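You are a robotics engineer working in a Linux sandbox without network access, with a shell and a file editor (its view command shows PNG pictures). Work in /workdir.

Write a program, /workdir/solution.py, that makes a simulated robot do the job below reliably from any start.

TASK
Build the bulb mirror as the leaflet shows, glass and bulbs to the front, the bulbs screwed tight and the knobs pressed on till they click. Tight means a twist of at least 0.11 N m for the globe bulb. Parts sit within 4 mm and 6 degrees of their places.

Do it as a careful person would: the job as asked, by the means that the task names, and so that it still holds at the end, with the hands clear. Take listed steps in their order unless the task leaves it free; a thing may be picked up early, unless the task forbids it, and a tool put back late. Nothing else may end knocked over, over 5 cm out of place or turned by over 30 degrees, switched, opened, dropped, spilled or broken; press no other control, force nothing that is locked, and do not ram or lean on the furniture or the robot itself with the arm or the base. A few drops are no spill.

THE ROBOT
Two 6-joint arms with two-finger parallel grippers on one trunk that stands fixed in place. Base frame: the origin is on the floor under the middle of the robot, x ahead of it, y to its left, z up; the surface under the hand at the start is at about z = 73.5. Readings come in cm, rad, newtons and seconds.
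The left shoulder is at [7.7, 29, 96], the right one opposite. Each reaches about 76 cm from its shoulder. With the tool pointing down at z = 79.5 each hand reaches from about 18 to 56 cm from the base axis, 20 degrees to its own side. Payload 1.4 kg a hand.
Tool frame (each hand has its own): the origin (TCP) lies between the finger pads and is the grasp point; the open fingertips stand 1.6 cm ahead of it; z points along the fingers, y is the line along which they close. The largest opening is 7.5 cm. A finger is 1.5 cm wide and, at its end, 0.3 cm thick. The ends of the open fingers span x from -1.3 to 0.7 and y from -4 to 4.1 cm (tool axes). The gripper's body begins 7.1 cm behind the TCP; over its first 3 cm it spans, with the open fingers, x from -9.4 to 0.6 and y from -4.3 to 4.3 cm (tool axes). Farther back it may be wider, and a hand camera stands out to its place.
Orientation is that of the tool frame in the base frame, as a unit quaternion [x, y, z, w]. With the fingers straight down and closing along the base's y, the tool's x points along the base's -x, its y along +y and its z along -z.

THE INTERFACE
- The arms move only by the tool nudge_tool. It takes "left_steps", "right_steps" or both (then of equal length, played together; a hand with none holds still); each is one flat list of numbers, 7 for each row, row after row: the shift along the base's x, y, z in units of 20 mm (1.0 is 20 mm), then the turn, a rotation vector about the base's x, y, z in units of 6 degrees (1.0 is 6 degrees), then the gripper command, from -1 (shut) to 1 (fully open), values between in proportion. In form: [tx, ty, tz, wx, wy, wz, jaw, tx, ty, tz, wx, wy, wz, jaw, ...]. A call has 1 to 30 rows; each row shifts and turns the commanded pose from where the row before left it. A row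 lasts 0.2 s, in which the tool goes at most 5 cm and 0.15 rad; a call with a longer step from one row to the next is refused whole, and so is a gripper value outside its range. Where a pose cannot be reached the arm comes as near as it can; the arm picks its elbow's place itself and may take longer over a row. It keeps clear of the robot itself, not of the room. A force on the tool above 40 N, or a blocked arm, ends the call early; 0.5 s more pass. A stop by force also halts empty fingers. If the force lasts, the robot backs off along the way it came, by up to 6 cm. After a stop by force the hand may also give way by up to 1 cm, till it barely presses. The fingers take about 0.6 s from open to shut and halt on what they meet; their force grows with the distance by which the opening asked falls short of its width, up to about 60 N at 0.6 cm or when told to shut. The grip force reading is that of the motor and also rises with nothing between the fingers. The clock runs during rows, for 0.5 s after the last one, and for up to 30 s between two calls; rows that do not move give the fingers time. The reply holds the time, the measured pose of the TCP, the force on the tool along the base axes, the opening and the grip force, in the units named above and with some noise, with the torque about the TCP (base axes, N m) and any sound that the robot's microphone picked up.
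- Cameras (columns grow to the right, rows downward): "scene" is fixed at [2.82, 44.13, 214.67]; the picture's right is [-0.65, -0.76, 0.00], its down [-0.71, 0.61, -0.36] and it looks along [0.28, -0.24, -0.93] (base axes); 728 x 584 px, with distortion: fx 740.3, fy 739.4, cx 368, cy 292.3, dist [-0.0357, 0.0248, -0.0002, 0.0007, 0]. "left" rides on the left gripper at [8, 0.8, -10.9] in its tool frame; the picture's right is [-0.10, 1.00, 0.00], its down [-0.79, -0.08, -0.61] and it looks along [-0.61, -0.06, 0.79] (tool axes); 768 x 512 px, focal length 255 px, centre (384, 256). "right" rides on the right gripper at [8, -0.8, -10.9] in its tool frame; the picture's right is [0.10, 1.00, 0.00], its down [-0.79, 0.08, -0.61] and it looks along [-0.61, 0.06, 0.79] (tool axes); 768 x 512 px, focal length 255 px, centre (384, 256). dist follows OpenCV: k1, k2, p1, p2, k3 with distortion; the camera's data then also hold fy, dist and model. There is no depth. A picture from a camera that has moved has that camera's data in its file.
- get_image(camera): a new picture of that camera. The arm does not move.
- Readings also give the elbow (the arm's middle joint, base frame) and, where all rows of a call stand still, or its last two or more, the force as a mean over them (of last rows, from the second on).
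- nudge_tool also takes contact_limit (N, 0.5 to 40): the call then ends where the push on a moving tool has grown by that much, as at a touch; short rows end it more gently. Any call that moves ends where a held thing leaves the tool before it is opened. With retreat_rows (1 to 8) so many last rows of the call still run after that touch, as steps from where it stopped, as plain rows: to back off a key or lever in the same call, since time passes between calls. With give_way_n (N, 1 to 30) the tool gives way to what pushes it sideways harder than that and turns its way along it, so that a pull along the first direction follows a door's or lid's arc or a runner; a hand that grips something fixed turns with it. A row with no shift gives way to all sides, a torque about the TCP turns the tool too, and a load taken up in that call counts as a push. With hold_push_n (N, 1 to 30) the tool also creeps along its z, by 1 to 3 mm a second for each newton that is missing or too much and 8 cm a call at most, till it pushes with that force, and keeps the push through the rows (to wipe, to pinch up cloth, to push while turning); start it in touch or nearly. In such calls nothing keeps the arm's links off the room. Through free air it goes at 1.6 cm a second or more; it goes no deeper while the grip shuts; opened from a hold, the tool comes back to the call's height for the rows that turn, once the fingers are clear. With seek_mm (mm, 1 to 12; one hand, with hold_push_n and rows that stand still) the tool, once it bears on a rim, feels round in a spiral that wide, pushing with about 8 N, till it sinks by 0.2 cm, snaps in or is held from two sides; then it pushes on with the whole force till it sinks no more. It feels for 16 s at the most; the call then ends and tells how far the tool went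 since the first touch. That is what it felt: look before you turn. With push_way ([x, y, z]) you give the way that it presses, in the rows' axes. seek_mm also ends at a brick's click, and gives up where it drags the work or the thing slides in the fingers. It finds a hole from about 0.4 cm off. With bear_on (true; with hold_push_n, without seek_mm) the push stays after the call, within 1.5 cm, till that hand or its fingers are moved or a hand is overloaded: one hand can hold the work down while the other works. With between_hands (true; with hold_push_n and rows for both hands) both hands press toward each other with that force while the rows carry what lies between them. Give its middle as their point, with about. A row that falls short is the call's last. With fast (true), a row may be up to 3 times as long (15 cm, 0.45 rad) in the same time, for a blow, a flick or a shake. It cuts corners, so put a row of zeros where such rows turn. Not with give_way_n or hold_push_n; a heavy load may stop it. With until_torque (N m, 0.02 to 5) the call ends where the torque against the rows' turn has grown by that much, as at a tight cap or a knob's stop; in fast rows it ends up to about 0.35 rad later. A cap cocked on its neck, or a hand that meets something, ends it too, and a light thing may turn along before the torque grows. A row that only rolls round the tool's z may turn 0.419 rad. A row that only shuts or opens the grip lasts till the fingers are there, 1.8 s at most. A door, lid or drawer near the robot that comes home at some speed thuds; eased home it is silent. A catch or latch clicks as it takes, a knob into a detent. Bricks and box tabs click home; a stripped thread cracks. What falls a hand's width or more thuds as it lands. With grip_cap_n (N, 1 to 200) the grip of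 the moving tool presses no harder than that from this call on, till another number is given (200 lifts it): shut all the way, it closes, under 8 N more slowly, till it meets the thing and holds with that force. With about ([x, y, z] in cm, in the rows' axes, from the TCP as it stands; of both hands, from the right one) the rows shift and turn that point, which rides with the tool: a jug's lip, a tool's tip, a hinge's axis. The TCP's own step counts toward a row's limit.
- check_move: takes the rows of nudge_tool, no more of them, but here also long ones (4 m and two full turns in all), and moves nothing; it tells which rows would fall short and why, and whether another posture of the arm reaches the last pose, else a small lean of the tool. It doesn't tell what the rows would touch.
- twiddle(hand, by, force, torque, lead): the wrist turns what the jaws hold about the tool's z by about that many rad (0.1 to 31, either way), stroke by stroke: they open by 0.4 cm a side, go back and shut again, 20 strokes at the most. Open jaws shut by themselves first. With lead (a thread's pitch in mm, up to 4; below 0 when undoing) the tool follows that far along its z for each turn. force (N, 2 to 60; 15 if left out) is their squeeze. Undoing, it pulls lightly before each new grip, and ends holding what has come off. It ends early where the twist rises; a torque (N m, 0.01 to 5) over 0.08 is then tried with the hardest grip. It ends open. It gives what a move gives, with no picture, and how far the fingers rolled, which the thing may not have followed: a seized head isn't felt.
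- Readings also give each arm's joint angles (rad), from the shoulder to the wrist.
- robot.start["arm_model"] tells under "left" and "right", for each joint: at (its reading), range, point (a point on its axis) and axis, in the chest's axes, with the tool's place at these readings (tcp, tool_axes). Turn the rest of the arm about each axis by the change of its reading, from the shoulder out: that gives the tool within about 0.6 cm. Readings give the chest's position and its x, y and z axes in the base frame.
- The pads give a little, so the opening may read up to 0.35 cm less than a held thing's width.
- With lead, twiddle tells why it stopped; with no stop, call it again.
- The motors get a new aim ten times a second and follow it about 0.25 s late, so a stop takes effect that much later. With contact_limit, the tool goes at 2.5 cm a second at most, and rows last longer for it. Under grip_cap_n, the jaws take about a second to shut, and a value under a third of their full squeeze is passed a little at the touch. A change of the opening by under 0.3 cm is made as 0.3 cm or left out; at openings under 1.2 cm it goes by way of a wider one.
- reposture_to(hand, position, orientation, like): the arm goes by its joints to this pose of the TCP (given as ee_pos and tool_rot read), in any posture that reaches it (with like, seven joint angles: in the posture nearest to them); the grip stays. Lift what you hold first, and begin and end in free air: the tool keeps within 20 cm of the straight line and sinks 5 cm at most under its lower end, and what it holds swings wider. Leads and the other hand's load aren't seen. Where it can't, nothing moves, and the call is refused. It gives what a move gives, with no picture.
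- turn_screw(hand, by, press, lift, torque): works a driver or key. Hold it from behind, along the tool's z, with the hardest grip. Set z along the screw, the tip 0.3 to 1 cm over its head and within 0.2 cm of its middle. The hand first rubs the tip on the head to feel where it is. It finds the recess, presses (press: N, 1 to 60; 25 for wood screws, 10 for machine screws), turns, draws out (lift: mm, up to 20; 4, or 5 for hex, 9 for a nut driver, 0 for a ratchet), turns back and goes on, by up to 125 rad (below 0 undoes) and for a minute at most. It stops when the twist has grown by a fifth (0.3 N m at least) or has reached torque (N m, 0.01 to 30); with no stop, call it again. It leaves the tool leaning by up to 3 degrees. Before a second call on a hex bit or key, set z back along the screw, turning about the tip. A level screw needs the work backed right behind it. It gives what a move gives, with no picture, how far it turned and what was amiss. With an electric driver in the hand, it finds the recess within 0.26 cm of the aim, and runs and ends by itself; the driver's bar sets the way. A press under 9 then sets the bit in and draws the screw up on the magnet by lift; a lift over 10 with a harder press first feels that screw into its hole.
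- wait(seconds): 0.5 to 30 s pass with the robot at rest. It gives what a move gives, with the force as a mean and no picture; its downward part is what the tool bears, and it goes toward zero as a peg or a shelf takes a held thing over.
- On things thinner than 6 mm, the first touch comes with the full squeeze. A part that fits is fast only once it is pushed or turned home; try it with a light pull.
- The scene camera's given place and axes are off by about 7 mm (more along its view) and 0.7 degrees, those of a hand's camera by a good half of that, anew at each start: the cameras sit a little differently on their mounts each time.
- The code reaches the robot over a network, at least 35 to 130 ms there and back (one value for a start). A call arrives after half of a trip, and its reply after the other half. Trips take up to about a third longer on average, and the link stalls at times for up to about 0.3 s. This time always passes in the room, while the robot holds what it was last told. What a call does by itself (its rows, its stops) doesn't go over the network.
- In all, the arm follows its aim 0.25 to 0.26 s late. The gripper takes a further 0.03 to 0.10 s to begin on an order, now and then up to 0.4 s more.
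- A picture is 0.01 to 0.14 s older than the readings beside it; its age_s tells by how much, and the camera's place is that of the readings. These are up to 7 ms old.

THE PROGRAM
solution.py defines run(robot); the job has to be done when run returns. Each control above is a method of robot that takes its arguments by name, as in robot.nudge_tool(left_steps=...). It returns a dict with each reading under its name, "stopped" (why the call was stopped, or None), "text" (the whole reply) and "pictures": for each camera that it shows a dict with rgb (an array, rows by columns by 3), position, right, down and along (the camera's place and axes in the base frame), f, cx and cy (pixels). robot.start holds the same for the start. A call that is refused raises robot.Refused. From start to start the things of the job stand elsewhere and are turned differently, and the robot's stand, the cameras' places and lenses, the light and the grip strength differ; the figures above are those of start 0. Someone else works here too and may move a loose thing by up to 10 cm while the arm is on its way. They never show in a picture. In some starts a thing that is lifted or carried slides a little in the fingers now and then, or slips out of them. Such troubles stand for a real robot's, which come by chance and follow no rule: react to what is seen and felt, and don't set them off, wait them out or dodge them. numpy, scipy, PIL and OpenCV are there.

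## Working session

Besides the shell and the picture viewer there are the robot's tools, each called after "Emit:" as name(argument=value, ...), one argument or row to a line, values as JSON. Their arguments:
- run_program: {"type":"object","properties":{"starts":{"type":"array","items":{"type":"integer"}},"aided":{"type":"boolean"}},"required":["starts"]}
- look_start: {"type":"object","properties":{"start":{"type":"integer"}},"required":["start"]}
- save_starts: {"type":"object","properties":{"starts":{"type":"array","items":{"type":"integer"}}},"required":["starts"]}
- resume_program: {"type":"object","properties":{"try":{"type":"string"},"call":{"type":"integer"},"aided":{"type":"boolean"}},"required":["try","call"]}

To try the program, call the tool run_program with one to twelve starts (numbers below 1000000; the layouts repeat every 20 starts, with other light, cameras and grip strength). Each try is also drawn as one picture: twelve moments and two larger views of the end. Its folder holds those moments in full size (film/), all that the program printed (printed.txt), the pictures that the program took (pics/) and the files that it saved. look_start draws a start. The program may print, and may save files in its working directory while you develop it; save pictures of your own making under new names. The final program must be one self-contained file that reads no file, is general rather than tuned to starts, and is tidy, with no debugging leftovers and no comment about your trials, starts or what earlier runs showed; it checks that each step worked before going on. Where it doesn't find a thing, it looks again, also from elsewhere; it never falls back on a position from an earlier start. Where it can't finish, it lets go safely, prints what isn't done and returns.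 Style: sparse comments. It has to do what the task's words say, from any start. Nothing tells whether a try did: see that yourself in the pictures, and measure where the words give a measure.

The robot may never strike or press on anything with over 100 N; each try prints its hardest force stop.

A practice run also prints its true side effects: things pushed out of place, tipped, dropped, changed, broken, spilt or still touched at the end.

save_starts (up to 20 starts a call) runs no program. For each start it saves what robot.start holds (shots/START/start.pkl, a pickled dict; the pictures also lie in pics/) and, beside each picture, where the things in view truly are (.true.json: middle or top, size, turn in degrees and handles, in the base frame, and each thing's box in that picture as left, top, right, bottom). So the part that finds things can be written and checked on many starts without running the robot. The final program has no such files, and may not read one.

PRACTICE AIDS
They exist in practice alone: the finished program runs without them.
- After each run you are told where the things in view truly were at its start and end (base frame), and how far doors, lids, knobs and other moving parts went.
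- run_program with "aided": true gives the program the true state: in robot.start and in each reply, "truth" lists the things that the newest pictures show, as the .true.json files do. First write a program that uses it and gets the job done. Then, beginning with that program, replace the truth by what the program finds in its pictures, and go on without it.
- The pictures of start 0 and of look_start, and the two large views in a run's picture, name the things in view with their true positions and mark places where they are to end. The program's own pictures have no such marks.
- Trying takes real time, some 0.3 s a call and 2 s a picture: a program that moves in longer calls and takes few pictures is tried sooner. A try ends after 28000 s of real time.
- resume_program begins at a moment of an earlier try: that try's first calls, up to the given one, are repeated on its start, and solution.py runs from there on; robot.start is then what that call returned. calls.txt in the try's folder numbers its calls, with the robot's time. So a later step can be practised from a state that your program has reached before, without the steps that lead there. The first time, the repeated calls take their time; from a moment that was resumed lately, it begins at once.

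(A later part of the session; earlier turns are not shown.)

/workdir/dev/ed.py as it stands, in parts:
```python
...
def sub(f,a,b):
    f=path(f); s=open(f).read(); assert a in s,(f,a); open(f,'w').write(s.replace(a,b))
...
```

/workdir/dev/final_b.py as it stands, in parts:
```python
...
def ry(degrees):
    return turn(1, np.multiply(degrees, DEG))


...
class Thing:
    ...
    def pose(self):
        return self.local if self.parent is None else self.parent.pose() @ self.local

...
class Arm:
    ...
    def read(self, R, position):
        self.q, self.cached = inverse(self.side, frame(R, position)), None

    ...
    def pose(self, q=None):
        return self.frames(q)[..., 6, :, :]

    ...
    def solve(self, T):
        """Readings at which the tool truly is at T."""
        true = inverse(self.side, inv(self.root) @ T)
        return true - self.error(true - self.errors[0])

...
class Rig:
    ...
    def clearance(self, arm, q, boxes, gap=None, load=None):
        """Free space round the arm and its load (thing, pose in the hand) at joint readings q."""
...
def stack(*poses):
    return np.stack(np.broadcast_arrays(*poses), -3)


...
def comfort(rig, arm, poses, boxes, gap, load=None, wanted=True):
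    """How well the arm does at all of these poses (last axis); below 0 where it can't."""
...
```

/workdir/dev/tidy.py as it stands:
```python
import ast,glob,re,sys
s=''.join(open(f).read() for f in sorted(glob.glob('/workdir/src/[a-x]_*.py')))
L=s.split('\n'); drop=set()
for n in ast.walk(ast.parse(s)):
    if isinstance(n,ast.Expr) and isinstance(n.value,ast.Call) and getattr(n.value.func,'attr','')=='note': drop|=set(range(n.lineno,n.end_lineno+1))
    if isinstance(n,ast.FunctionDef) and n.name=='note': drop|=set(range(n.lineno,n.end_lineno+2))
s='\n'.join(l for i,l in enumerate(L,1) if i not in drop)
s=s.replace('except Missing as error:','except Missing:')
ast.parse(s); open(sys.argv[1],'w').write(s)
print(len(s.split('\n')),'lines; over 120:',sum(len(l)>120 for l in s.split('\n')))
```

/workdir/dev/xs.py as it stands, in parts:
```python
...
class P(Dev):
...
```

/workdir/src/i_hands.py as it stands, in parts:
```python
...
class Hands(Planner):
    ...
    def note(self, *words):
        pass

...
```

Emit:
resume_program(
  try="034_start191",
  call=269,
  aided=true,
)

```text
start 191: the program ran to its end; ended at 544 s after 26 calls; force stops 1, the hardest at 41 N; side effects: lamp pane is still touched; picture: runs/039_start191/film.png
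truly, at the start (base frame, cm): mirror base middle [35.2, 8.4, 75.5], turned 136.0 degrees; mirror post middle [38.5, 39.5, 76.0], turned -88.0 degrees; mirror post middle [38.7, 31.8, 76.0], turned -88.0 degrees; mirror top rail middle [37.6, 47.4, 76.0], turned 2.0 degrees; gold finial middle [22.8, 31.8, 75.5], turned -71.0 degrees; mirror pane middle [46.3, -23.3, 82.1], turned -91.0 degrees; globe bulb middle [29.4, -15.8, 77.3], turned -91.0 degrees; globe bulb middle [29.4, -23.2, 77.3], turned -91.0 degrees; globe bulb middle [29.3, -30.6, 77.3], turned -91.0 degrees; globe bulb middle [36.9, -15.9, 77.3], turned -91.0 degrees; globe bulb middle [36.9, -23.3, 77.3], turned -91.0 degrees; globe bulb middle [36.8, -30.7, 77.3], turned -91.0 degrees; control knob middle [22.9, -19.1, 74.8], turned -91.0 degrees; control knob middle [22.8, -27.1, 74.8], turned -91.0 degrees; bulb tray middle [34.9, -23.2, 74.8], turned -91.0 degrees; frame parts tray middle [35.6, 39.7, 74.3], turned -88.0 degrees
truly, at the end (base frame, cm): mirror base middle [38.3, 6.2, 75.5], turned -110.0 degrees; mirror post middle [36.2, -4.2, 85.8], turned -109.0 degrees; mirror post middle [43.3, 15.5, 85.8], turned -110.0 degrees; mirror top rail middle [37.6, 47.4, 76.0], turned 2.0 degrees; gold finial middle [22.5, 43.3, 75.5], turned -88.0 degrees; gold finial middle [22.8, 31.8, 75.5], turned -71.0 degrees; mirror pane middle [41.2, 5.5, 100.8], turned -111.0 degrees; globe bulb middle [29.4, -15.8, 77.3], turned -91.0 degrees; globe bulb middle [29.4, -23.2, 77.3], turned -91.0 degrees; globe bulb middle [29.3, -30.6, 77.3], turned -91.0 degrees; globe bulb middle [36.9, -15.9, 77.3], turned -91.0 degrees; globe bulb middle [36.9, -23.3, 77.3], turned -91.0 degrees; globe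 bulb middle [36.8, -30.7, 77.3], turned -91.0 degrees; control knob middle [22.9, -19.1, 74.8], turned -91.0 degrees; control knob middle [22.8, -27.1, 74.8], turned -91.0 degrees; mirror leaflet middle [66.0, 0.2, 86.8], turned -80.0 degrees
start [('pane', [40.9, 5.5, 89.3], [81.1, 97.5])] [ -7.2 -10.4  16.8] 0.36 [ 0.32  0.93 -0.18] [38.58  3.56 97.85]
  look 5 l ba0.72/2/37 po0.86/2/14 po0.62/2/1 pa0.96/1/28
  look 7 l po0.79/2/3 ba0.76/3/6 po0.72/1/2 pa0.97/1/34
  look 9 l ba0.75/2/5 po0.57/1/1 po0.75/2/2 pa0.45/2/19
  look 11 r pa0.81/2/36
out [('pane', [40.4, 5.1, 103.0], [94.9, 111.0])] [-0.2 -0.1 -3. ] 0.35 [ 0.37  0.9  -0.22] [ 39.33   2.02 111.31]
  look 14 r pa0.87/0/30
  look 17 l ba0.84/2/3 po0.72/2/1 pa0.78/5/13
seen 17 d [-1.66  0.68 17.68] [2.4 1.3 0.8] sd [1.1 3.5 1.7] F [-0.57  0.1  -0.9 ] gap 0.35
  look 19 l ba0.92/1/4 po0.68/4/5 po0.49/2/1 pa0.41/1/6
seen 19 d [-1.57  0.47 17.7 ] [2.5 1.1 1.7] sd [1.1 3.5 1.7] F [ 0.39 -0.17 -1.2 ] gap 0.35
  look 21 r pa0.77/0/24
  look 22 l po0.28/0/0 ba0.84/0/0 po0.45/1/0 pa0.49/2/5
near 23 d [ 0.18 -0.09 16.19] [-0.3 -0.3  0. ] sd [1.2 1.7 1. ] F [-2.83  1.65 -0.9 ] gap 0.35
near 24 d [ 0.1  -0.07 16.24] [-0.2 -0.1  0.1] sd [1.2 1.7 1.1] F [ 0.61  0.36 -3.1 ] gap 0.35
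near 25 d [-0.26  0.16 16.61] [ 0.4  0.6 -0.2] sd [1.2 1.7 1.2] F [ 0.12  1.56 -0.4 ] gap 0.35
near 26 d [ 0.17 -0.14 16.  ] [-0.6 -0.4  0.2] sd [1.2 1.4 1.7] F [ 0.35 -0.07 -1.1 ] gap 0.35
.py", line 2980, in fill
    return self.fit(arm, seat, self.held(arm))
           ~~~~~~~~^^^^^^^^^^^^^^^^^^^^^^^^^^^
  File "solution.py", line 2754, in fit
    self.note('lined up')
    ~~~~~~~~~^^^^^^^^^^^^
  File "solution.py", line 3253, in note
    if tag in('lined up','fetched','done','surveyed'): return checkpoint(s,tag)
                                                              ~~~~~~~~~~^^^^^^^
  File "solution.py", line 3201, in checkpoint
    r=rig.reply; rig.reply=None; dump((rig,rig.robot.calls),f'c{rig.robot.calls:04d}.pkl'); rig.reply=r; print('checkpoint',tag,rig.robot.calls,'t',r['time_s'])
                                 ~~~~^^^^^^^^^^^^^^^^^^^^^^^^^^^^^^^^^^^^^^^^^^^^^^^^^^^^^
  File "solution.py", line 3194, in dump
    def dump(o,f): Pk(open(f,'wb')).dump(o)
                   ~~~~~~~~~~~~~~~~~~~~~^^^
AttributeError: Can't get local object 'run.<locals>.truth'
```

```bash
cd /workdir && cp dev/final_b.py solution.py; cut -c1-200 $(ls -d runs/0[34]*_start191 | tail -1)/printed.txt | tail -60
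```

```text
start [('pane', [40.9, 5.5, 89.3], [81.1, 97.5])] [ -7.2 -10.4  16.8] 0.36 [ 0.32  0.93 -0.18] [38.58  3.56 97.85]
  look 5 l ba0.72/2/37 po0.86/2/14 po0.62/2/1 pa0.96/1/28
  look 7 l po0.79/2/3 ba0.76/3/6 po0.72/1/2 pa0.97/1/34
  look 9 l ba0.75/2/5 po0.57/1/1 po0.75/2/2 pa0.45/2/19
  look 11 r pa0.81/2/36
out [('pane', [40.4, 5.1, 103.0], [94.9, 111.0])] [-0.2 -0.1 -3. ] 0.35 [ 0.37  0.9  -0.22] [ 39.33   2.02 111.31]
  look 14 r pa0.87/0/30
  look 17 l ba0.84/2/3 po0.72/2/1 pa0.78/5/13
seen 17 d [-1.66  0.68 17.68] [2.4 1.3 0.8] sd [1.1 3.5 1.7] F [-0.57  0.1  -0.9 ] gap 0.35
  look 19 l ba0.92/1/4 po0.68/4/5 po0.49/2/1 pa0.41/1/6
seen 19 d [-1.57  0.47 17.7 ] [2.5 1.1 1.7] sd [1.1 3.5 1.7] F [ 0.39 -0.17 -1.2 ] gap 0.35
  look 21 r pa0.77/0/24
  look 22 l po0.28/0/0 ba0.84/0/0 po0.45/1/0 pa0.49/2/5
near 23 d [ 0.18 -0.09 16.19] [-0.3 -0.3  0. ] sd [1.2 1.7 1. ] F [-2.83  1.65 -0.9 ] gap 0.35
near 24 d [ 0.1  -0.07 16.24] [-0.2 -0.1  0.1] sd [1.2 1.7 1.1] F [ 0.61  0.36 -3.1 ] gap 0.35
near 25 d [-0.26  0.16 16.61] [ 0.4  0.6 -0.2] sd [1.2 1.7 1.2] F [ 0.12  1.56 -0.4 ] gap 0.35
near 26 d [ 0.17 -0.14 16.  ] [-0.6 -0.4  0.2] sd [1.2 1.4 1.7] F [ 0.35 -0.07 -1.1 ] gap 0.35
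.py", line 2980, in fill
    return self.fit(arm, seat, self.held(arm))
           ~~~~~~~~^^^^^^^^^^^^^^^^^^^^^^^^^^^
  File "solution.py", line 2754, in fit
    self.note('lined up')
    ~~~~~~~~~^^^^^^^^^^^^
  File "solution.py", line 3253, in note
    if tag in('lined up','fetched','done','surveyed'): return checkpoint(s,tag)
                                                              ~~~~~~~~~~^^^^^^^
  File "solution.py", line 3201, in checkpoint
    r=rig.reply; rig.reply=None; dump((rig,rig.robot.calls),f'c{rig.robot.calls:04d}.pkl'); rig.reply=r; print('checkpoint',tag,rig.robot.calls,'t',r['time_s'])
                                 ~~~~^^^^^^^^^^^^^^^^^^^^^^^^^^^^^^^^^^^^^^^^^^^^^^^^^^^^^
  File "solution.py", line 3194, in dump
    def dump(o,f): Pk(open(f,'wb')).dump(o)
                   ~~~~~~~~~~~~~~~~~~~~~^^^
AttributeError: Can't get local object 'run.<locals>.truth'
```

```bash
cd /workdir && cmp solution.py dev/final_b.py && echo same && wc solution.py && python -m py_compile solution.py && echo ok && grep -n "open(\|pickle\|truth\|\.save\|imwrite" solution.py | head; cat dev/xs.py; cat dev/mk.sh
```

```text
same
  3075  18813 151806 solution.py
ok
LIMIT=400
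class P(Dev):
    def swivel(s,*a):
        ok=super().swivel(*a)
        if ok: s.truth('swivel')
        return ok
def run(robot):
    r=Spy(robot); s=P(r); b=s.belief; L,R=b.arms; R.jaw=-1.0; L.jaw=L.gap/3.75-1
    def truth(tag):
        T=r.get_image(camera='scene')['truth']
        print(tag,[(t['name'][7:],t['centre'],t['foot_top_z']) for t in T if t['name'].split()[-1] in('pane',)],R.force,R.gap,R.pose()[:3,2],R.pose()[:3,3]); return T
    s.truth=truth; T=truth('start'); x=34.9; s.front_edge,s.middle=x-17,8
    s.room=np.array([TABLE_BOX,fixed_box((0,-100,0),(30,100,30),move(x+20.5,0,TABLE)@ry(30)),fixed_box((x+28,-100,105),(150,100,140))])
    s.hazards=[fixed_box((15,-45,0),(55,-10,84)),fixed_box((15,25,0),(55,55,79))]
    k,M=from_truth(next(t for t in T if t['name']=='mirror base')); b.put(s.base,None,M,spread((1.2,1.2,0.6),(1,1,3)))
    for seat in s.seats[:2]:
        t=b.add('post'); s.fix(seat,t); seat.done=True
    seat=s.seats[2]; pane=b.add('pane')
    b.put(pane,R,centred(inv(R.pose())@s.seat_pose(seat)@move(0,0,4.75),pane),spread((0.8,0.03,0.8),(0.3,5,0.3)),EYE)
    R.anchor(); s.line(R,move(Z*3)@R.pose(),0.8)
    for _ in range(2): s.look_over(L,s.base,(22,32))
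    s.look_over(L,pane,(20,30))
    s.withdraw(R,seat,pane); truth('out'); s.most=1
    print(s.persist(lambda:s.fill(seat),lambda:seat.done,1)); truth('end')
run=guarded(run)
#!/bin/bash
cd /workdir; cat src/[a-x]_*.py dev/aid.py dev/dbg.py dev/common.py dev/$1.py > solution.py; python -c "import ast;ast.parse(open('solution.py').read())"
```

```bash
cd /workdir && python dev/tidy.py /tmp/cand.py && diff dev/final_b.py /tmp/cand.py; grep -n "#" solution.py | head -80
```

```text
3095 lines; over 120: 0
2358c2358,2362
<             if push > 4.5 or push > 1.2 and height - left < 0.3 * stride:
---
>             if thing.kind == 'pane' and 8 < left < 11 and self.swivel(arm, thing, goal):
>                 self.spot(arm, thing)
>                 self.spot(viewer, thing)
>                 arm.brace()
>             elif push > 4.5 or push > 1.2 and height - left < 0.3 * stride:
2372a2377,2391
> 
>     def swivel(self, arm, pane, goal):
>         """Turns the hand on a pane that the grooves hold, where it would otherwise come down on a post."""
>         home, boxes = goal @ inv(pane.local), self.obstacles(arm, [pane], other_arm=False)
>         angles = np.arange(-60, 61, 10)
>         ease = comfort(self, arm, stack(arm.pose() @ ry(angles), home @ ry(angles)), boxes, 1.2) - abs(angles) / 100
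>         if self.clearance(arm, arm.solve(home), boxes)[0] > -0.2 or ease.max() < 0:
>             return False
>         pose = pane.pose()
>         self.grip(arm, 0, grip_cap_n=10)
>         arm.anchor()
>         self.line(arm, arm.pose() @ ry(angles[ease.argmax()]))
>         self.grip(arm, 0, grip_cap_n=GRIP['pane'])
>         self.belief.put(pane, arm, centred(inv(arm.pose()) @ pose, pane), spread((0.4, 0.03, 0.4), (0.3, 3, 0.3)), EYE)
>         return True
40:# ---------------------------------------------------------------- poses
138:# ---------------------------------------------------------------- arm kinematics
210:# ---------------------------------------------------------------- shapes of the things
435:# ---------------------------------------------------------------- pictures
546:        # Points of one edge share their errors, so an edge counts as few measurements.
590:# ---------------------------------------------------------------- what is known
790:# ---------------------------------------------------------------- arms
908:# ---------------------------------------------------------------- moving
1200:# ---------------------------------------------------------------- finding things
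1405:# ---------------------------------------------------------------- grasps and seats
1639:# ---------------------------------------------------------------- planning
1796:        # With a post in it the base can only be pushed, and no hand gets behind it where it stands far away.
1872:        # Under load the soft wrist runs ahead of the fingertips.
1883:        # What has gone too far away can hardly be pushed back.
1963:# ---------------------------------------------------------------- looking, picking and moving things
2399:# ---------------------------------------------------------------- fitting parts
2731:# ---------------------------------------------------------------- the job
```

```bash
cd /workdir && sed -n 2320,2400p /tmp/cand.py; grep -n "def solve" -A22 /tmp/cand.py | head -70; grep -n "def comfort" -A22 /tmp/cand.py; grep -n "def clearance" -A22 /tmp/cand.py
```

```text
            force = Z * 0.8 * (arm.force[2] - rest)
            made = norm((apply(poses, tip) - apply(arm.pose(), tip))[:, :2]).argmin()
            if not moved or made == count or norm(arm.force) > 21:
                break
        self.base.local = way[made]
        self.unsettle(arm, self.base, 0.4 + 0.02 * made, 1.5 + 0.25 * made)
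        self.relax(arm)
        off = move(-(self.base.local @ PUSH_PLACES[k])[:3, 0]) @ arm.pose()
        self.trace(arm, np.concatenate([between(arm.pose(), off), between(off, off @ move(0, 0, -3.5))]))
        self.look(arm)
        if not self.look_over(arm, self.base, (22, 32)):
            raise Lost(self.base)

    def miss(self, thing, goal):
        """How far a held part's leading points lie beside their way home, and how far above home."""
        keys = HANDLING[thing.kind].keys
        offsets = apply(inv(goal) @ thing.pose(), keys) - keys
        return norm(offsets[:, :2]).max(), offsets[:, 2].mean()

    def off_groove(self, thing, goal):
        return thing.kind == 'pane' and abs(apply(inv(goal), thing.pose()[:3, 3])[1]) > 0.42

    def carry_to(self, arm, thing, T, **options):
        tip = apply(thing.local, HANDLING[thing.kind].keys.mean(0))
        return self.step(arm, T @ inv(thing.local), tip, 0.25 if thing.kind in ('pane', 'rail') else 0.6, **options)

    def press(self, arm, thing, goal, viewer):
        """Feeds a part home, wriggling it where it catches."""
        stroke, axis = HANDLING[thing.kind].stroke, goal[:3, 2]
        rest, wriggles, deep, self.sounds = arm.force, 0, False, []
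        arm.brace()
        for _ in range(40):
            height = self.miss(thing, goal)[1]
            stride = 0.35 if height > stroke - 0.9 else np.clip(height - 0.5, 0.3, 2.5)
            moved = self.carry_to(arm, thing, goal @ move(0, 0, height - stride))
            (aside, left), push = self.miss(thing, goal), min(arm.force @ axis + 1, (arm.force - rest) @ axis)
            if self.heard('snap', 'click') or not moved or left < -1.0 or self.off_groove(thing, goal):
                return
            if thing.kind == 'pane' and 8 < left < 11 and self.swivel(arm, thing, goal):
                self.spot(arm, thing)
                self.spot(viewer, thing)
                arm.brace()
            elif push > 4.5 or push > 1.2 and height - left < 0.3 * stride:
                if thing.kind == 'knob' and left < 0.6:
                    if aside < 0.85:
                        self.bear_down(arm, thing, axis, rest, 31)
                    return
                if deep and left < 0.3:
                    return
                self.wriggle(arm, thing, goal)
                wriggles, deep = wriggles + 1, left < 0.3
                if deep and self.miss(thing, goal)[1] < max(left, 0) + 0.2 or wriggles > 4:
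                    return
                if thing.kind == 'pane':
                    self.belief.loosen(thing, spread((0.1, 0.01, 0.1), (0.2, 2, 0.2)), EYE)
                    for eye in dict.fromkeys((arm, viewer)):
                        self.spot(eye, thing)

    def swivel(self, arm, pane, goal):
        """Turns the hand on a pane that the grooves hold, where it would otherwise come down on a post."""
        home, boxes = goal @ inv(pane.local), self.obstacles(arm, [pane], other_arm=False)
        angles = np.arange(-60, 61, 10)
        ease = comfort(self, arm, stack(arm.pose() @ ry(angles), home @ ry(angles)), boxes, 1.2) - abs(angles) / 100
        if self.clearance(arm, arm.solve(home), boxes)[0] > -0.2 or ease.max() < 0:
            return False
        pose = pane.pose()
        self.grip(arm, 0, grip_cap_n=10)
        arm.anchor()
        self.line(arm, arm.pose() @ ry(angles[ease.argmax()]))
        self.grip(arm, 0, grip_cap_n=GRIP['pane'])
        self.belief.put(pane, arm, centred(inv(arm.pose()) @ pose, pane), spread((0.4, 0.03, 0.4), (0.3, 3, 0.3)), EYE)
        return True

    def wriggle(self, arm, thing, goal):
        """Bears straight on a part, where it stands highest, and stirs its leading points one after the other."""
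        keys = apply(thing.local, HANDLING[thing.kind].keys)
        middle, heights = keys.mean(0), apply(inv(goal) @ arm.pose(), keys)[:, 2]
        bearing = arm.flex(-5 * goal[:3, 2], middle + (keys[heights.argmax()] - middle) * min(np.ptp(heights), 0.6))
        stirs = [arm.flex((goal @ rz(60 * k))[:3, 0] * min(0.5 + 0.4 * k, 3, 30 / norm(keys[0])),
                          0.3 * middle + 0.7 * keys[k // 7 % len(keys)]) for k in range(14)]
        arm.anchor()
845:    def solve(self, T):
846-        """Readings at which the tool truly is at T."""
847-        true = inverse(self.side, inv(self.root) @ T)
848-        return true - self.error(true - self.errors[0])
849-
850-    def flex(self, force, point):
851-        """Joint offsets with which the soft arm exerts a force at a point of the hand."""
852-        J = joint_twists(self.side, self.frames())
853-        return force @ (J[:3] + np.cross(J[3:].T, apply(self.pose(), point)).T) / STIFFNESS
854-
855-    def strain(self):
856-        """Joint offsets that take away the force and torque on the tool."""
857-        axes = joint_twists(self.side, self.frames())[3:]
858-        return self.flex(self.force, (0, 0, 0)) + 100 * self.torque @ axes / STIFFNESS
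859-
860-    def jacobian(self, size):
861-        J = joint_twists(self.side, self.frames())
862-        H = np.zeros((6, size))
863-        H[:, self.slot][:, :30] = np.hstack([J, J, J * levers(chain(self.side, self.q)), J * self.way,
864-                                            adjoint(self.root @ self.shoulder)])
865-        return H
866-
867-    def camera_jacobian(self, size):
1581:def comfort(rig, arm, poses, boxes, gap, load=None, wanted=True):
1582-    """How well the arm does at all of these poses (last axis); below 0 where it can't."""
1583-    q = arm.solve(poses)
1584-    room = np.where(wanted, joint_room(q).min(-1), -9)
1585-    free = np.full(room.shape, -9.0)
1586-    free[room > 3] = rig.clearance(arm, q[room > 3], boxes, gap, load).reshape(-1, q.shape[-2]).min(1)
1587-    return ease_of(room, free)
1588-
1589-
1590-def in_slot(thing):
1591-    return thing.kind == 'pane' and isinstance(thing.parent, Thing) and thing.parent.kind == 'bulb tray'
1592-
1593-
1594-def pick_pose(thing):
1595-    """Where a thing is gripped; wide fingers sweep the pane toward the robot, within the play of its slot."""
1596-    return thing.parent.pose() @ move(thing.local[:3, 3]) @ LEAN if in_slot(thing) else thing.pose()
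1597-
1598-
1599-def spare_for(thing):
1600-    return 6.0 if in_slot(thing) else SPARE[thing.kind]
1601-
1602-
1603-def rate_picks(rig, arm, thing, pose=None, ignore=(), avoid=()):
1024:    def clearance(self, arm, q, boxes, gap=None, load=None):
1025-        """Free space round the arm and its load (thing, pose in the hand) at joint readings q."""
1026-        q = np.reshape(q, (-1, 6))
1027-        free = np.full(len(q), -9.0)
1028-        valid = np.flatnonzero(joint_room(q) > 1.5)
1029-        for part in np.array_split(valid, len(valid) // 60 + 1) if len(valid) else []:
1030-            C = arm.frames(q[part])
1031-            centres, radii, berth = arm.spheres(C, gap)
1032-            radii = radii + berth
1033-            if load:
1034-                probes = load[0].shape.probes
1035-                centres = np.concatenate([centres, placed(C[:, 6] @ load[1], probes)], 1)
1036-                radii = np.r_[radii, probes[:, 3]]
1037-            column = fixed_box((0, -5.5, -5), (0, 5.5, 7), arm.shoulder) + np.r_[np.zeros(12), 5.5, 0, 0, 0]
1038-            own = norm(centres[:, 12:, None] - centres[:, None, :9]) - radii[12:, None] - radii[:9] + 3
1039-            as_read = centres + (forward(arm.side, q[part]) - C[:, 6])[:, None, :3, 3]
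1040-            free[part] = np.min([distance_to(centres[:, 1:], radii[1:], boxes),
1041-                                 distance_to(as_read[:, 1:], radii[1:], TRUNK),
1042-                                 distance_to(centres[:, 10:], radii[10:], column[None]),
1043-                                 own[:, 2:].min((1, 2))], 0)
1044-        return free
1045-
1046-    def route(self, arm, goal, berth=1.5):
```

```bash
cd /workdir && cat dev/common.py | head -90; sed -n 2418,2560p /tmp/cand.py
```

```text
class Dev(Builder):
    def look(s,arm,things=None):
        v=super().look(arm,things); snap(s,v)
        print('  look',s.robot.calls,arm.name[0],brief(v.matches))
        return v
    def find(s,v,t,*a):
        ok=super().find(v,t,*a)
        if ok: print('  found',t.kind,t.pose()[:3,3],heading(t.pose()[:3,0]).round(),'again' if a else '')
        return ok
    def note(s,tag,*w):
        if tag in('lined up','fetched','done','surveyed'): return checkpoint(s,tag)
        if tag=='crash':
            import traceback; return print('Traceback',''.join(traceback.format_exception(w[0]))[-600:]) if not isinstance(w[0],(Failed,Hopeless)) else None
        if tag=='overview': return snap(s,w[0])
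        if tag=='trouble':
            s.troubles=getattr(s,'troubles',0)+1
            if s.troubles>getattr(s,'most',40): raise Hopeless('dev: too many troubles')
            import traceback; return print('TROUBLE',s.robot.calls,repr(w[0]),' < '.join(f.name for f in traceback.extract_tb(w[0].__traceback__)[:0:-1]))
        if len(w)<3 or not isinstance(w[1],Thing): return print(tag.upper() if tag in('seat','stand') else tag,*w)
        arm,thing,goal=w[:3]
        if tag=='grasp': d=log6(inv(goal)@arm.pose()); return print(tag,thing.kind,s.robot.calls,d[:3],d[3:]/DEG)
        d=log6(inv(goal)@thing.pose()); key=HANDLING[thing.kind].keys[0]; R=goal[:3,:3]
        sd=np.sqrt(np.diag(R.T@s.belief.doubt(thing,s.base,apply(thing.pose(),key))@R))
        print(tag,s.robot.calls,'d',d[:3],(d[3:]/DEG).round(1),'sd',(sd*10).round(1),'F',arm.force@R,'gap',arm.gap,*['%.1f'%v for v in w[3:]])
def guarded(f):
    def run(robot):
        try: f(robot)
        except Exception:
            import traceback; print(traceback.format_exc()[-900:])
    return run
# ---------------------------------------------------------------- fitting parts

ROCKING = 1.3


def stroke_of(ease):
    """The turn of a bulb at which its strokes begin and their span in degrees, off the joints' limits if possible."""
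    for least, enough in ((1.45, 9), (1.2, 7), (0, 0)):
        length, end = longest_run(ease > least)
        if length >= enough:
            return end - max(length - 11, 0) // 2, 15 * min(length - 1, 10)


class Fitter(Hands):
    """Puts held parts into their seats."""

    def jostle(self, tipped=0.0):
        """Allows for the mirror having shifted a little under the hand, and for its frame rocking by some degrees."""
        parts, lean = [t for t in self.mirror() if t is not self.base], spread(0, (tipped, 0, 0))
        self.belief.loosen(self.base, spread((0.08, 0.08, 0), (0, 0, 0.4)))
        self.belief.loosen(self.base, lean / 4, self.base.local @ move(0, 6, 0))
        self.belief.loosen_together([t for t in parts if t.kind != 'knob'], lean, move(0, POCKET_Y, 2))
        for thing in parts:
            self.belief.loosen(thing, spread((0.02, 0.02, 0.01), 0.1))

    def orient(self, arm, seat, thing):
        """Picks the best of the alike ways for a held part to sit; gives the degrees that a bulb can then be turned."""
        ease = self.rate_seat(arm, seat, grasp=inv(thing.local))[:, 0]
        if ease.max() < 0:
            ease = self.rate_seat(arm, seat)[:, norm((seat.how.grasps - inv(thing.local)).reshape(-1, 16)).argmin()]
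        start, span = stroke_of(ease) if thing.kind == 'bulb' else (ease.argmax(), 0)
        if ease.max() < 0 or thing.kind == 'bulb' and span < 45:
            raise NoPlan(f'the {thing.kind} cannot be fitted as it is held')
        self.belief.respin(thing, inv(seat.how.twins[start]))
        return span

    def cap_seen(self, bulb):
        """Whether the newest picture shows the neck and cap of a bulb where they are believed to be."""
        found = self.belief.match(self.view, bulb, -1.7)
        return bool(found and found.score > 0.38 and found.surprise < 3)

    def show(self, arm, bulb):
        """Rolls a bulb before the other hand's camera, to see how it leans in the fingers."""
        viewer, rng, count = self.other(arm), self.belief.rng, 700
        poses = tool(rng.uniform((26, -10, 92), (42, 14, 108), (count, 3)), -arm.side * rng.uniform(10, 70, count),
                     rng.uniform(20, 80, count), rng.uniform(-180, 180, count))
        q = arm.solve(poses[:, None] @ bulb.local @ rz([-55, 0, 55]) @ inv(bulb.local))
        q = q[joint_room(q).min(1) > 10]
        free = self.clearance(arm, q, self.obstacles(arm, other_arm=False), load=(bulb, bulb.local))
        q = q[free.reshape(-1, 3).min(1) > 3.5]
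        for rolls in q[np.argsort(abs(q[:, 0] - arm.q).max(1) + rng.normal(0, 0.15, len(q)))[:4]]:
            self.travel(arm, arm.pose(rolls[0]))
            neck, axis = around(bulb.pose(), 2, (-5, -2.5)), bulb.pose()[:3, 2]
            if not self.watch(viewer, neck, rolls, (11, 17), lambda u: -4 * abs(u @ axis + 0.15)):
                continue
            self.belief.loosen(bulb, spread(0.06, (8, 8, 8)), EYE)
            shown = []
            for roll in rolls:
                if shown:
                    self.go(arm, roll)
                shown.append(self.spot(viewer, bulb) and self.cap_seen(bulb))
            if shown[-1] and sum(shown) > 1:
                return
        raise Failed('the cap of a bulb cannot be seen')

    def line_up(self, arm, seat, thing):
        """Holds a part just clear of its seat and squares it up in the pictures of both hands; gives the onlooker."""
        how, viewer = seat.how, self.other(arm)
        host = seat.hosts[0].thing if seat.hosts else self.base
        slipped = spread((0.06, 0.01, 0.06), (0.2, 1, 0.2))

        def at(height):
            return self.seat_pose(seat) @ move(0, 0, how.stroke + height)

        self.travel(arm, at(2.0) @ inv(thing.local))
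        self.belief.loosen(thing, slipped, EYE)
        self.spot(arm, thing)
        seen = self.mirror_seen()
        sweep = arm.solve(at(np.linspace(-how.stroke, 2, 4)) @ inv(thing.local))
        sweep = [*sweep, arm.solve(at(-how.stroke) @ inv(thing.local) @ move(0, 0, -4))]
        if thing.kind == 'bulb':
            sweep += list(arm.solve(at(0) @ rz(-np.arange(30, 151, 30)) @ inv(thing.local)))
        sweep = [q for q in sweep if joint_room(q) > 0]
        keys = how.keys if thing.kind in ('pane', 'rail') else how.keys.mean(0)[None]
        self.carry_to(arm, thing, at(1.2))
        for key in keys[np.argsort(-norm(apply(at(0), keys) - viewer.shoulder[:3, 3]))]:
            R = at(0)[:3, :3]
            doubt = R.T @ self.belief.doubt(thing, host, apply(at(0), key)) @ R
            weak = R[:, :2] @ np.linalg.eigh(doubt[:2, :2])[1][:, 1]
            slope = 0.5 if thing.kind in ('post', 'pane') else 0.15
            points = around(at(0) @ move(key), 1.5 if thing.kind == 'bulb' else 2.2, (0.2, 1.6))
            watching = any(self.watch(viewer, points, sweep, near,
                                      lambda u: -2.5 * abs(u @ R[:, 2] - slope) - 1.5 * abs(u @ weak))
                           for near in ((13, 28), (26, 38)))
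            if watching:
                self.spot(viewer, thing)
                seen = self.mirror_seen() or seen
        if not seen:
            raise Lost(self.base)
        if not watching:
            self.make_way(viewer, sweep)
            self.travel(arm, at(2.0) @ inv(thing.local))
        self.carry_to(arm, thing, at(0.7))
        self.look(arm)
        if watching:
            self.spot(viewer, thing)
        for _ in range(4):
            self.carry_to(arm, thing, at(0.3))
            if self.miss(thing, self.seat_pose(seat))[0] < (0.13 if thing.kind in SMALL else 0.1):
                break
        return viewer if watching else arm

    def swing(self, arm, hub, degrees, feed=0.0, **options):
        """Turns the hand about a hub's z, following the thread; gives the degrees made."""
        arm.anchor()
        before, a = arm.pose(), np.linspace(0, degrees, int(abs(degrees) / 2) + 2)[1:]
        advance = move(0, 0, a / 360 * PITCH - feed * np.minimum(abs(a) / 15, 1))
        self.trace(arm, hub @ rz(a) @ advance @ inv(hub) @ before, **options)
        return abs(difference(arm.pose(), before)[3:] @ hub[:3, 2]) / DEG

    def hub(self, seat, bulb):
        return frame(self.seat_pose(seat)[:3, :3], bulb.pose()[:3, 3])

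    def set_back(self, seat):
        """How far the play of the posts in the base has let a socket go back."""
        return np.mean([post.thing.local[1, 2] for post in self.seats[:2]]) * (seat.local[2, 3] - 1.5)

    def look_again(self, arm, viewer):
        self.jostle(ROCKING)
        for eye in dict.fromkeys((arm, viewer)):
            self.look(eye)

    def plumb(self, arm, seat):
        """Stands the frame upright by the bulb in the hand."""
        shift, base = self.set_back(seat) - 0.07, self.base.pose()
        if abs(shift) > 0.2:
            undo = move(0, POCKET_Y, 1.5) @ rx(shift / (seat.local[2, 3] - 1.5) / DEG) @ move(0, -POCKET_Y, -1.5)
            goal, rest = move(-base[:3, 1] * shift) @ arm.pose(), arm.force
            for _ in range(4):
                self.step(arm, goal)
                left = np.sign(shift) * (arm.pose() - goal)[:3, 3] @ base[:3, 1]
                if left < 0.12 or abs((arm.force - rest) @ base[:3, 1]) > 6:
                    break
```

```bash
cd /workdir && cat > dev/t.py <<'EOF'
exec(open('/workdir/dev/ed.py').read())
sub('i_hands',"""        angles = np.arange(-60, 61, 10)
        ease = comfort(self, arm, stack(arm.pose() @ ry(angles), home @ ry(angles)), boxes, 1.2) - abs(angles) / 100
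        if self.clearance(arm, arm.solve(home), boxes)[0] > -0.2 or ease.max() < 0:
            return False
""","""        if self.clearance(arm, arm.solve(home), boxes)[0] > -0.2:
            return False
        angles = np.arange(-60, 61, 10)
        ease = comfort(self, arm, stack(arm.pose() @ ry(angles), home @ ry(angles)), boxes, 1.2) - abs(angles) / 100
        if ease.max() < 0:
            return False
""")
EOF
cat dev/ed.py; grep -n "def checkpoint" -A14 dev/*.py | head -30; grep -n "def fill" -A50 src/*.py | head -120
```

```text
def path(f): return '/workdir/'+(f if '/' in f else 'src/'+f+'.py')
def sub(f,a,b):
    f=path(f); s=open(f).read(); assert a in s,(f,a); open(f,'w').write(s.replace(a,b))
def span(f,a,b,new):
    f=path(f); s=open(f).read(); i=s.index(a); j=s.index(b,i+1) if b else len(s); open(f,'w').write(s[:i]+new+s[j:])
dev/dbg.py:44:def checkpoint(rig,tag=''):
dev/dbg.py-45-    r=rig.reply; rig.reply=None; dump((rig,rig.robot.calls),f'c{rig.robot.calls:04d}.pkl'); rig.reply=r; print('checkpoint',tag,rig.robot.calls,'t',r['time_s'])
dev/dbg.py-46-def restore(robot,run,call):
dev/dbg.py-47-    rig,n=load(f'/workdir/runs/{run}/c{call:04d}.pkl'); rig.robot=Spy(robot); rig.robot.calls=n; rig.reply=robot.start; rig.sounds=[]
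dev/dbg.py-48-    for a in rig.belief.arms:
dev/dbg.py-49-        off=norm(forward(a.side,a.q)[:3,3]-robot.start[a.name+'_ee_pos']); print('resume off',off); assert off<0.4
dev/dbg.py-50-    return rig
dev/dbg.py-51-
dev/dbg.py-52-def calls(run):
dev/dbg.py-53-    f=open(__import__('glob').glob(f'/workdir/runs/{run}*')[0]+'/log.pkl','rb'); L=[]
dev/dbg.py-54-    while 1:
dev/dbg.py-55-        try: L.append(pickle.load(f))
dev/dbg.py-56-        except EOFError: return L
dev/dbg.py-57-import faulthandler,threading
dev/dbg.py-58-LIMIT=1500
src/k_build.py:199:    def fill(self, seat):
src/k_build.py-200-        """Does one step of the leaflet, from whatever state the last attempt has left."""
src/k_build.py-201-        self.retrying, seat.attempts = seat.attempts > 0, seat.attempts + 1
src/k_build.py-202-        for arm in self.belief.arms:
src/k_build.py-203-            if self.held(arm):
src/k_build.py-204-                try:
src/k_build.py-205-                    return self.fit(arm, seat, self.held(arm))
src/k_build.py-206-                except NoPlan:
src/k_build.py-207-                    self.put_back(arm)
src/k_build.py-208-                    self.served, seat.misfits = [], seat.misfits + 1
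src/k_build.py-209-        if seat.thing:
src/k_build.py-210-            return self.resume(seat) or self.relocate(seat)
src/k_build.py-211-        if not self.loose(seat.kind):
src/k_build.py-212-            thing = next((t for t in self.belief.things if t.kind == seat.kind and not t.known), None)
src/k_build.py-213-            if thing is None or thing.kind not in PATTERNS or not self.seek([thing], thing.origin[:3, 3], 14):
src/k_build.py-214-                raise Missing(f'a {seat.kind} is missing')
src/k_build.py-215-        self.load_trays()
src/k_build.py-216-        choice = self.choose_part(seat) if seat in self.served else None
src/k_build.py-217-        for _ in range(2):
src/k_build.py-218-            if choice is None:
src/k_build.py-219-                self.relocate(seat)
src/k_build.py-220-                choice = self.choose_part(seat)
src/k_build.py-221-        if choice is None:
src/k_build.py-222-            raise NoPlan(f'no hand can fit the {seat.kind}')
src/k_build.py-223-        thing, arm, merit = choice
src/k_build.py-224-        seat.tried.append((thing, arm))
src/k_build.py-225-        self.note('seat', self.seats.index(seat), seat.kind, arm.name)
src/k_build.py-226-        if pull := self.tray_pull(thing, arm, merit):
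src/k_build.py-227-            self.move_tray(thing.parent, thing.parent.pose() @ move(0, -pull, 0))
src/k_build.py-228-        self.fetch(arm, thing, merit)
src/k_build.py-229-        self.note('fetched')
src/k_build.py-230-        self.fit(arm, seat, thing)
src/k_build.py-231-
src/k_build.py-232-    def put_back(self, arm):
src/k_build.py-233-        """Lays a held part down where it came from, or on a free spot."""
src/k_build.py-234-        thing, rng = self.held(arm), self.belief.rng
src/k_build.py-235-        how, poses = HANDLING[thing.kind], [thing.origin @ LEAN if thing.kind == 'pane' else thing.origin]
src/k_build.py-236-        if thing.kind not in ('pane', 'bulb'):
src/k_build.py-237-            spots = np.c_[rng.uniform(self.area[0] + 4, self.area[1] - 4, (300, 2)), np.zeros(300)]
src/k_build.py-238-            spots[:, 2] = self.floor_at(spots)
src/k_build.py-239-            poses += list(move(spots) @ rz(rng.uniform(0, 360, 300)) @ PATTERNS[thing.kind][0].rests[0])
src/k_build.py-240-        boxes = self.obstacles(arm, other_arm=False)
src/k_build.py-241-        free = room_for(move(Z * 0.5) @ np.array(poses), thing.shape.probes, boxes) > 0.3
src/k_build.py-242-        poses = (np.array(poses)[free | (np.arange(len(poses)) == 0)][:, None] @ how.twins).reshape(-1, 4, 4)
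src/k_build.py-243-        T = poses @ inv(thing.local)
src/k_build.py-244-        ease = comfort(self, arm, stack(T, move(Z * 2.5) @ T, T @ move(0, 0, -3.5)), boxes, arm.gap + 1.2)
src/k_build.py-245-        for pose in poses[ease > 0][:5]:
src/k_build.py-246-            with suppress(Blocked):
src/k_build.py-247-                return self.put_down(arm, thing, pose)
src/k_build.py-248-        raise NoPlan(f'there is no place to put the {thing.kind} down')
src/k_build.py-249-
```

```bash
cd /workdir && python dev/t.py && python - <<'EOF'
s=open('dev/xs.py').read()
s=s.replace("class P(Dev):\n","class P(Dev):\n    def note(s,tag,*w):\n        if tag not in('lined up','fetched','done','surveyed'): super().note(tag,*w)\n")
open('dev/xs.py','w').write(s)
EOF
sh dev/mk.sh xs && ls runs | tail -5
```

```text
035_start191
036_start191
037_start191
038_start191
039_start191
```

Emit:
resume_program(
  try="034_start191",
  call=269,
  aided=true,
)

```text
start 191: the program ran to its end; ended at 582 s after 47 calls; force stops 1, the hardest at 41 N; side effects: lamp pane is still touched; picture: runs/040_start191/film.png
truly, at the start (base frame, cm): mirror base middle [35.2, 8.4, 75.5], turned 136.0 degrees; mirror post middle [38.5, 39.5, 76.0], turned -88.0 degrees; mirror post middle [38.7, 31.8, 76.0], turned -88.0 degrees; mirror top rail middle [37.6, 47.4, 76.0], turned 2.0 degrees; gold finial middle [22.8, 31.8, 75.5], turned -71.0 degrees; mirror pane middle [46.3, -23.3, 82.1], turned -91.0 degrees; globe bulb middle [29.4, -15.8, 77.3], turned -91.0 degrees; globe bulb middle [29.4, -23.2, 77.3], turned -91.0 degrees; globe bulb middle [29.3, -30.6, 77.3], turned -91.0 degrees; globe bulb middle [36.9, -15.9, 77.3], turned -91.0 degrees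; globe bulb middle [36.9, -23.3, 77.3], turned -91.0 degrees; globe bulb middle [36.8, -30.7, 77.3], turned -91.0 degrees; control knob middle [22.9, -19.1, 74.8], turned -91.0 degrees; control knob middle [22.8, -27.1, 74.8], turned -91.0 degrees; bulb tray middle [34.9, -23.2, 74.8], turned -91.0 degrees; frame parts tray middle [35.6, 39.7, 74.3], turned -88.0 degrees
truly, at the end (base frame, cm): mirror base middle [38.3, 6.2, 75.5], turned -110.0 degrees; mirror post middle [36.1, -4.1, 85.8], turned -110.0 degrees; mirror post middle [43.3, 15.5, 85.8], turned -110.0 degrees; mirror top rail middle [37.6, 47.4, 76.0], turned 2.0 degrees; gold finial middle [22.5, 43.3, 75.5], turned -88.0 degrees; gold finial middle [22.8, 31.8, 75.5], turned -71.0 degrees; mirror pane middle [35.4, 1.4, 103.2], turned -105.0 degrees; globe bulb middle [29.4, -15.8, 77.3], turned -91.0 degrees; globe bulb middle [29.4, -23.2, 77.3], turned -91.0 degrees; globe bulb middle [29.3, -30.6, 77.3], turned -91.0 degrees; globe bulb middle [36.9, -15.9, 77.3], turned -91.0 degrees; globe bulb middle [36.9, -23.3, 77.3], turned -91.0 degrees; globe bulb middle [36.8, -30.7, 77.3], turned -91.0 degrees; control knob middle [22.9, -19.1, 74.8], turned -91.0 degrees; control knob middle [22.8, -27.1, 74.8], turned -91.0 degrees; mirror leaflet middle [66.0, 0.2, 86.8], turned -80.0 degrees
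 108.8])] [ 0.  -0.3 -3.4] 0.35 [ 0.38  0.91 -0.16] [ 41.15   2.83 111.03]
  look 15 r pa0.88/0/33
  look 18 l po0.65/2/2 ba0.75/3/2 po0.60/2/2 pa0.57/1/17
seen 18 d [ 0.18  0.   17.37] [ 0.2 -0.2 -0. ] sd [0.8 3.5 1.9] F [-0.25  0.65 -1.5 ] gap 0.35
  look 20 l po0.60/3/2 ba0.78/2/4 po0.35/1/1 pa0.30/5/7
seen 20 d [-0.33  0.83 17.79] [2.1 0.8 0.1] sd [0.8 3.4 1.9] F [ 0.38  0.68 -1.3 ] gap 0.35
  look 22 r pa0.85/0/26
  look 23 l po0.62/1/0 ba0.81/1/0 po0.47/1/1 pa0.35/3/8
near 24 d [ 0.29 -0.19 16.12] [-0.6 -0.4 -0.1] sd [0.8 3.3 2.1] F [ 1.58 -0.79 -2.3 ] gap 0.35
near 25 d [-0.06  0.03 16.24] [ 0.4 -0.   0.3] sd [0.9 3.2 2.1] F [ 1.86 -1.22 -2.3 ] gap 0.35
press 26 d [-0.07  0.18 16.12] [0.1 0.1 0.1] sd [0.9 3.3 2.1] F [-0.22  0.02 -1.1 ] gap 0.35 -0.1
press 27 d [ 0.04 -0.   15.75] [ 0.1 -0.1 -0.1] sd [1.1 3.3 2.1] F [-0.5   1.31 -0.8 ] gap 0.35 0.2
press 28 d [-0.02 -0.11 15.35] [-0.2  0.1 -0.4] sd [1.1 3.3 2. ] F [-1.48  0.51 -0.6 ] gap 0.35 0.4
press 29 d [-0.05  0.04 15.14] [0.1 0.3 0.2] sd [1.  3.2 2.1] F [ 0.52 -0.23 -0.6 ] gap 0.35 0.4
press 30 d [ 0.06  0.05 14.76] [ 0.1 -0.   0.2] sd [1.1 3.2 2.2] F [ 0.88  0.23 -0.1 ] gap 0.35 0.9
press 31 d [-0.02  0.02 12.42] [ 0.3  0.  -0.2] sd [1.3 3.2 2.2] F [-0.82 -0.1  -0.7 ] gap 0.35 0.3
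press 32 d [-0.04 -0.04  9.68] [0.2 0.  0.2] sd [1.6 3.  2.2] F [-0.19 -0.07 -0.3 ] gap 0.35 0.7
swivelled 35 d [-0.04 -0.27  9.68] [-0.7 -0.   0. ] sd [12.7  3.7 10.4] F [ 1.47 -1.05 -2.8 ] gap 0.35 30.0
swivel [('pane', [36.7, 1.2, 94.8], [83.4, 106.1])] [-1.5 -1.  -2.8] 0.35 [ 0.27  0.72 -0.64] [ 41.19   2.71 103.4 ]
  look 37 r ba0.06/0/2 pa0.42/3/13 po0.63/4/8
  look 38 l po0.62/2/0 ba0.80/0/0 po0.33/1/0 pa0.24/4/10
press 39 d [ 0.13 -0.07  6.7 ] [-0.1 -0.2 -0.1] sd [10.7  2.1  8.2] F [-0.19  0.78 -2.5 ] gap 0.35 -1.5
press 40 d [ 0.05 -0.06  4.5 ] [ 0.1  0.1 -0.1] sd [10.7  2.2  8.2] F [ 0.21  0.29 -0.1 ] gap 0.35 0.9
press 41 d [-0.02 -0.09  2.04] [-0.  -0.1  0. ] sd [10.7  2.4  8.2] F [0.75 0.28 2.2 ] gap 0.35 3.2
press 42 d [-1.75 -0.49  1.91] [-0.5  3.1  1.4] sd [10.4  2.4  8.6] F [ 4.91  0.59 14.5 ] gap 0.35 15.5
  look 44 l ba0.65/0/1 po0.64/1/1 po0.15/2/1 pa0.45/2/9
pressed 44 d [-1.87 -0.72  2.03] [-0.7  3.7  1.6] sd [12.   3.4  9.9] F [-0.54  0.86  0.8 ] gap 0.35
  look 46 r po0.29/2/3 pa0.45/2/15
TROUBLE 46 NoPlan('there is no place to put the pane down') put_back < fill < <lambda>
False
end [('pane', [35.4, 1.4, 103.2], [91.9, 114.5])] [-1.6 -1.2 -4. ] 0.35 [ 0.25  0.76 -0.6 ] [ 40.85   3.47 111.52]
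```

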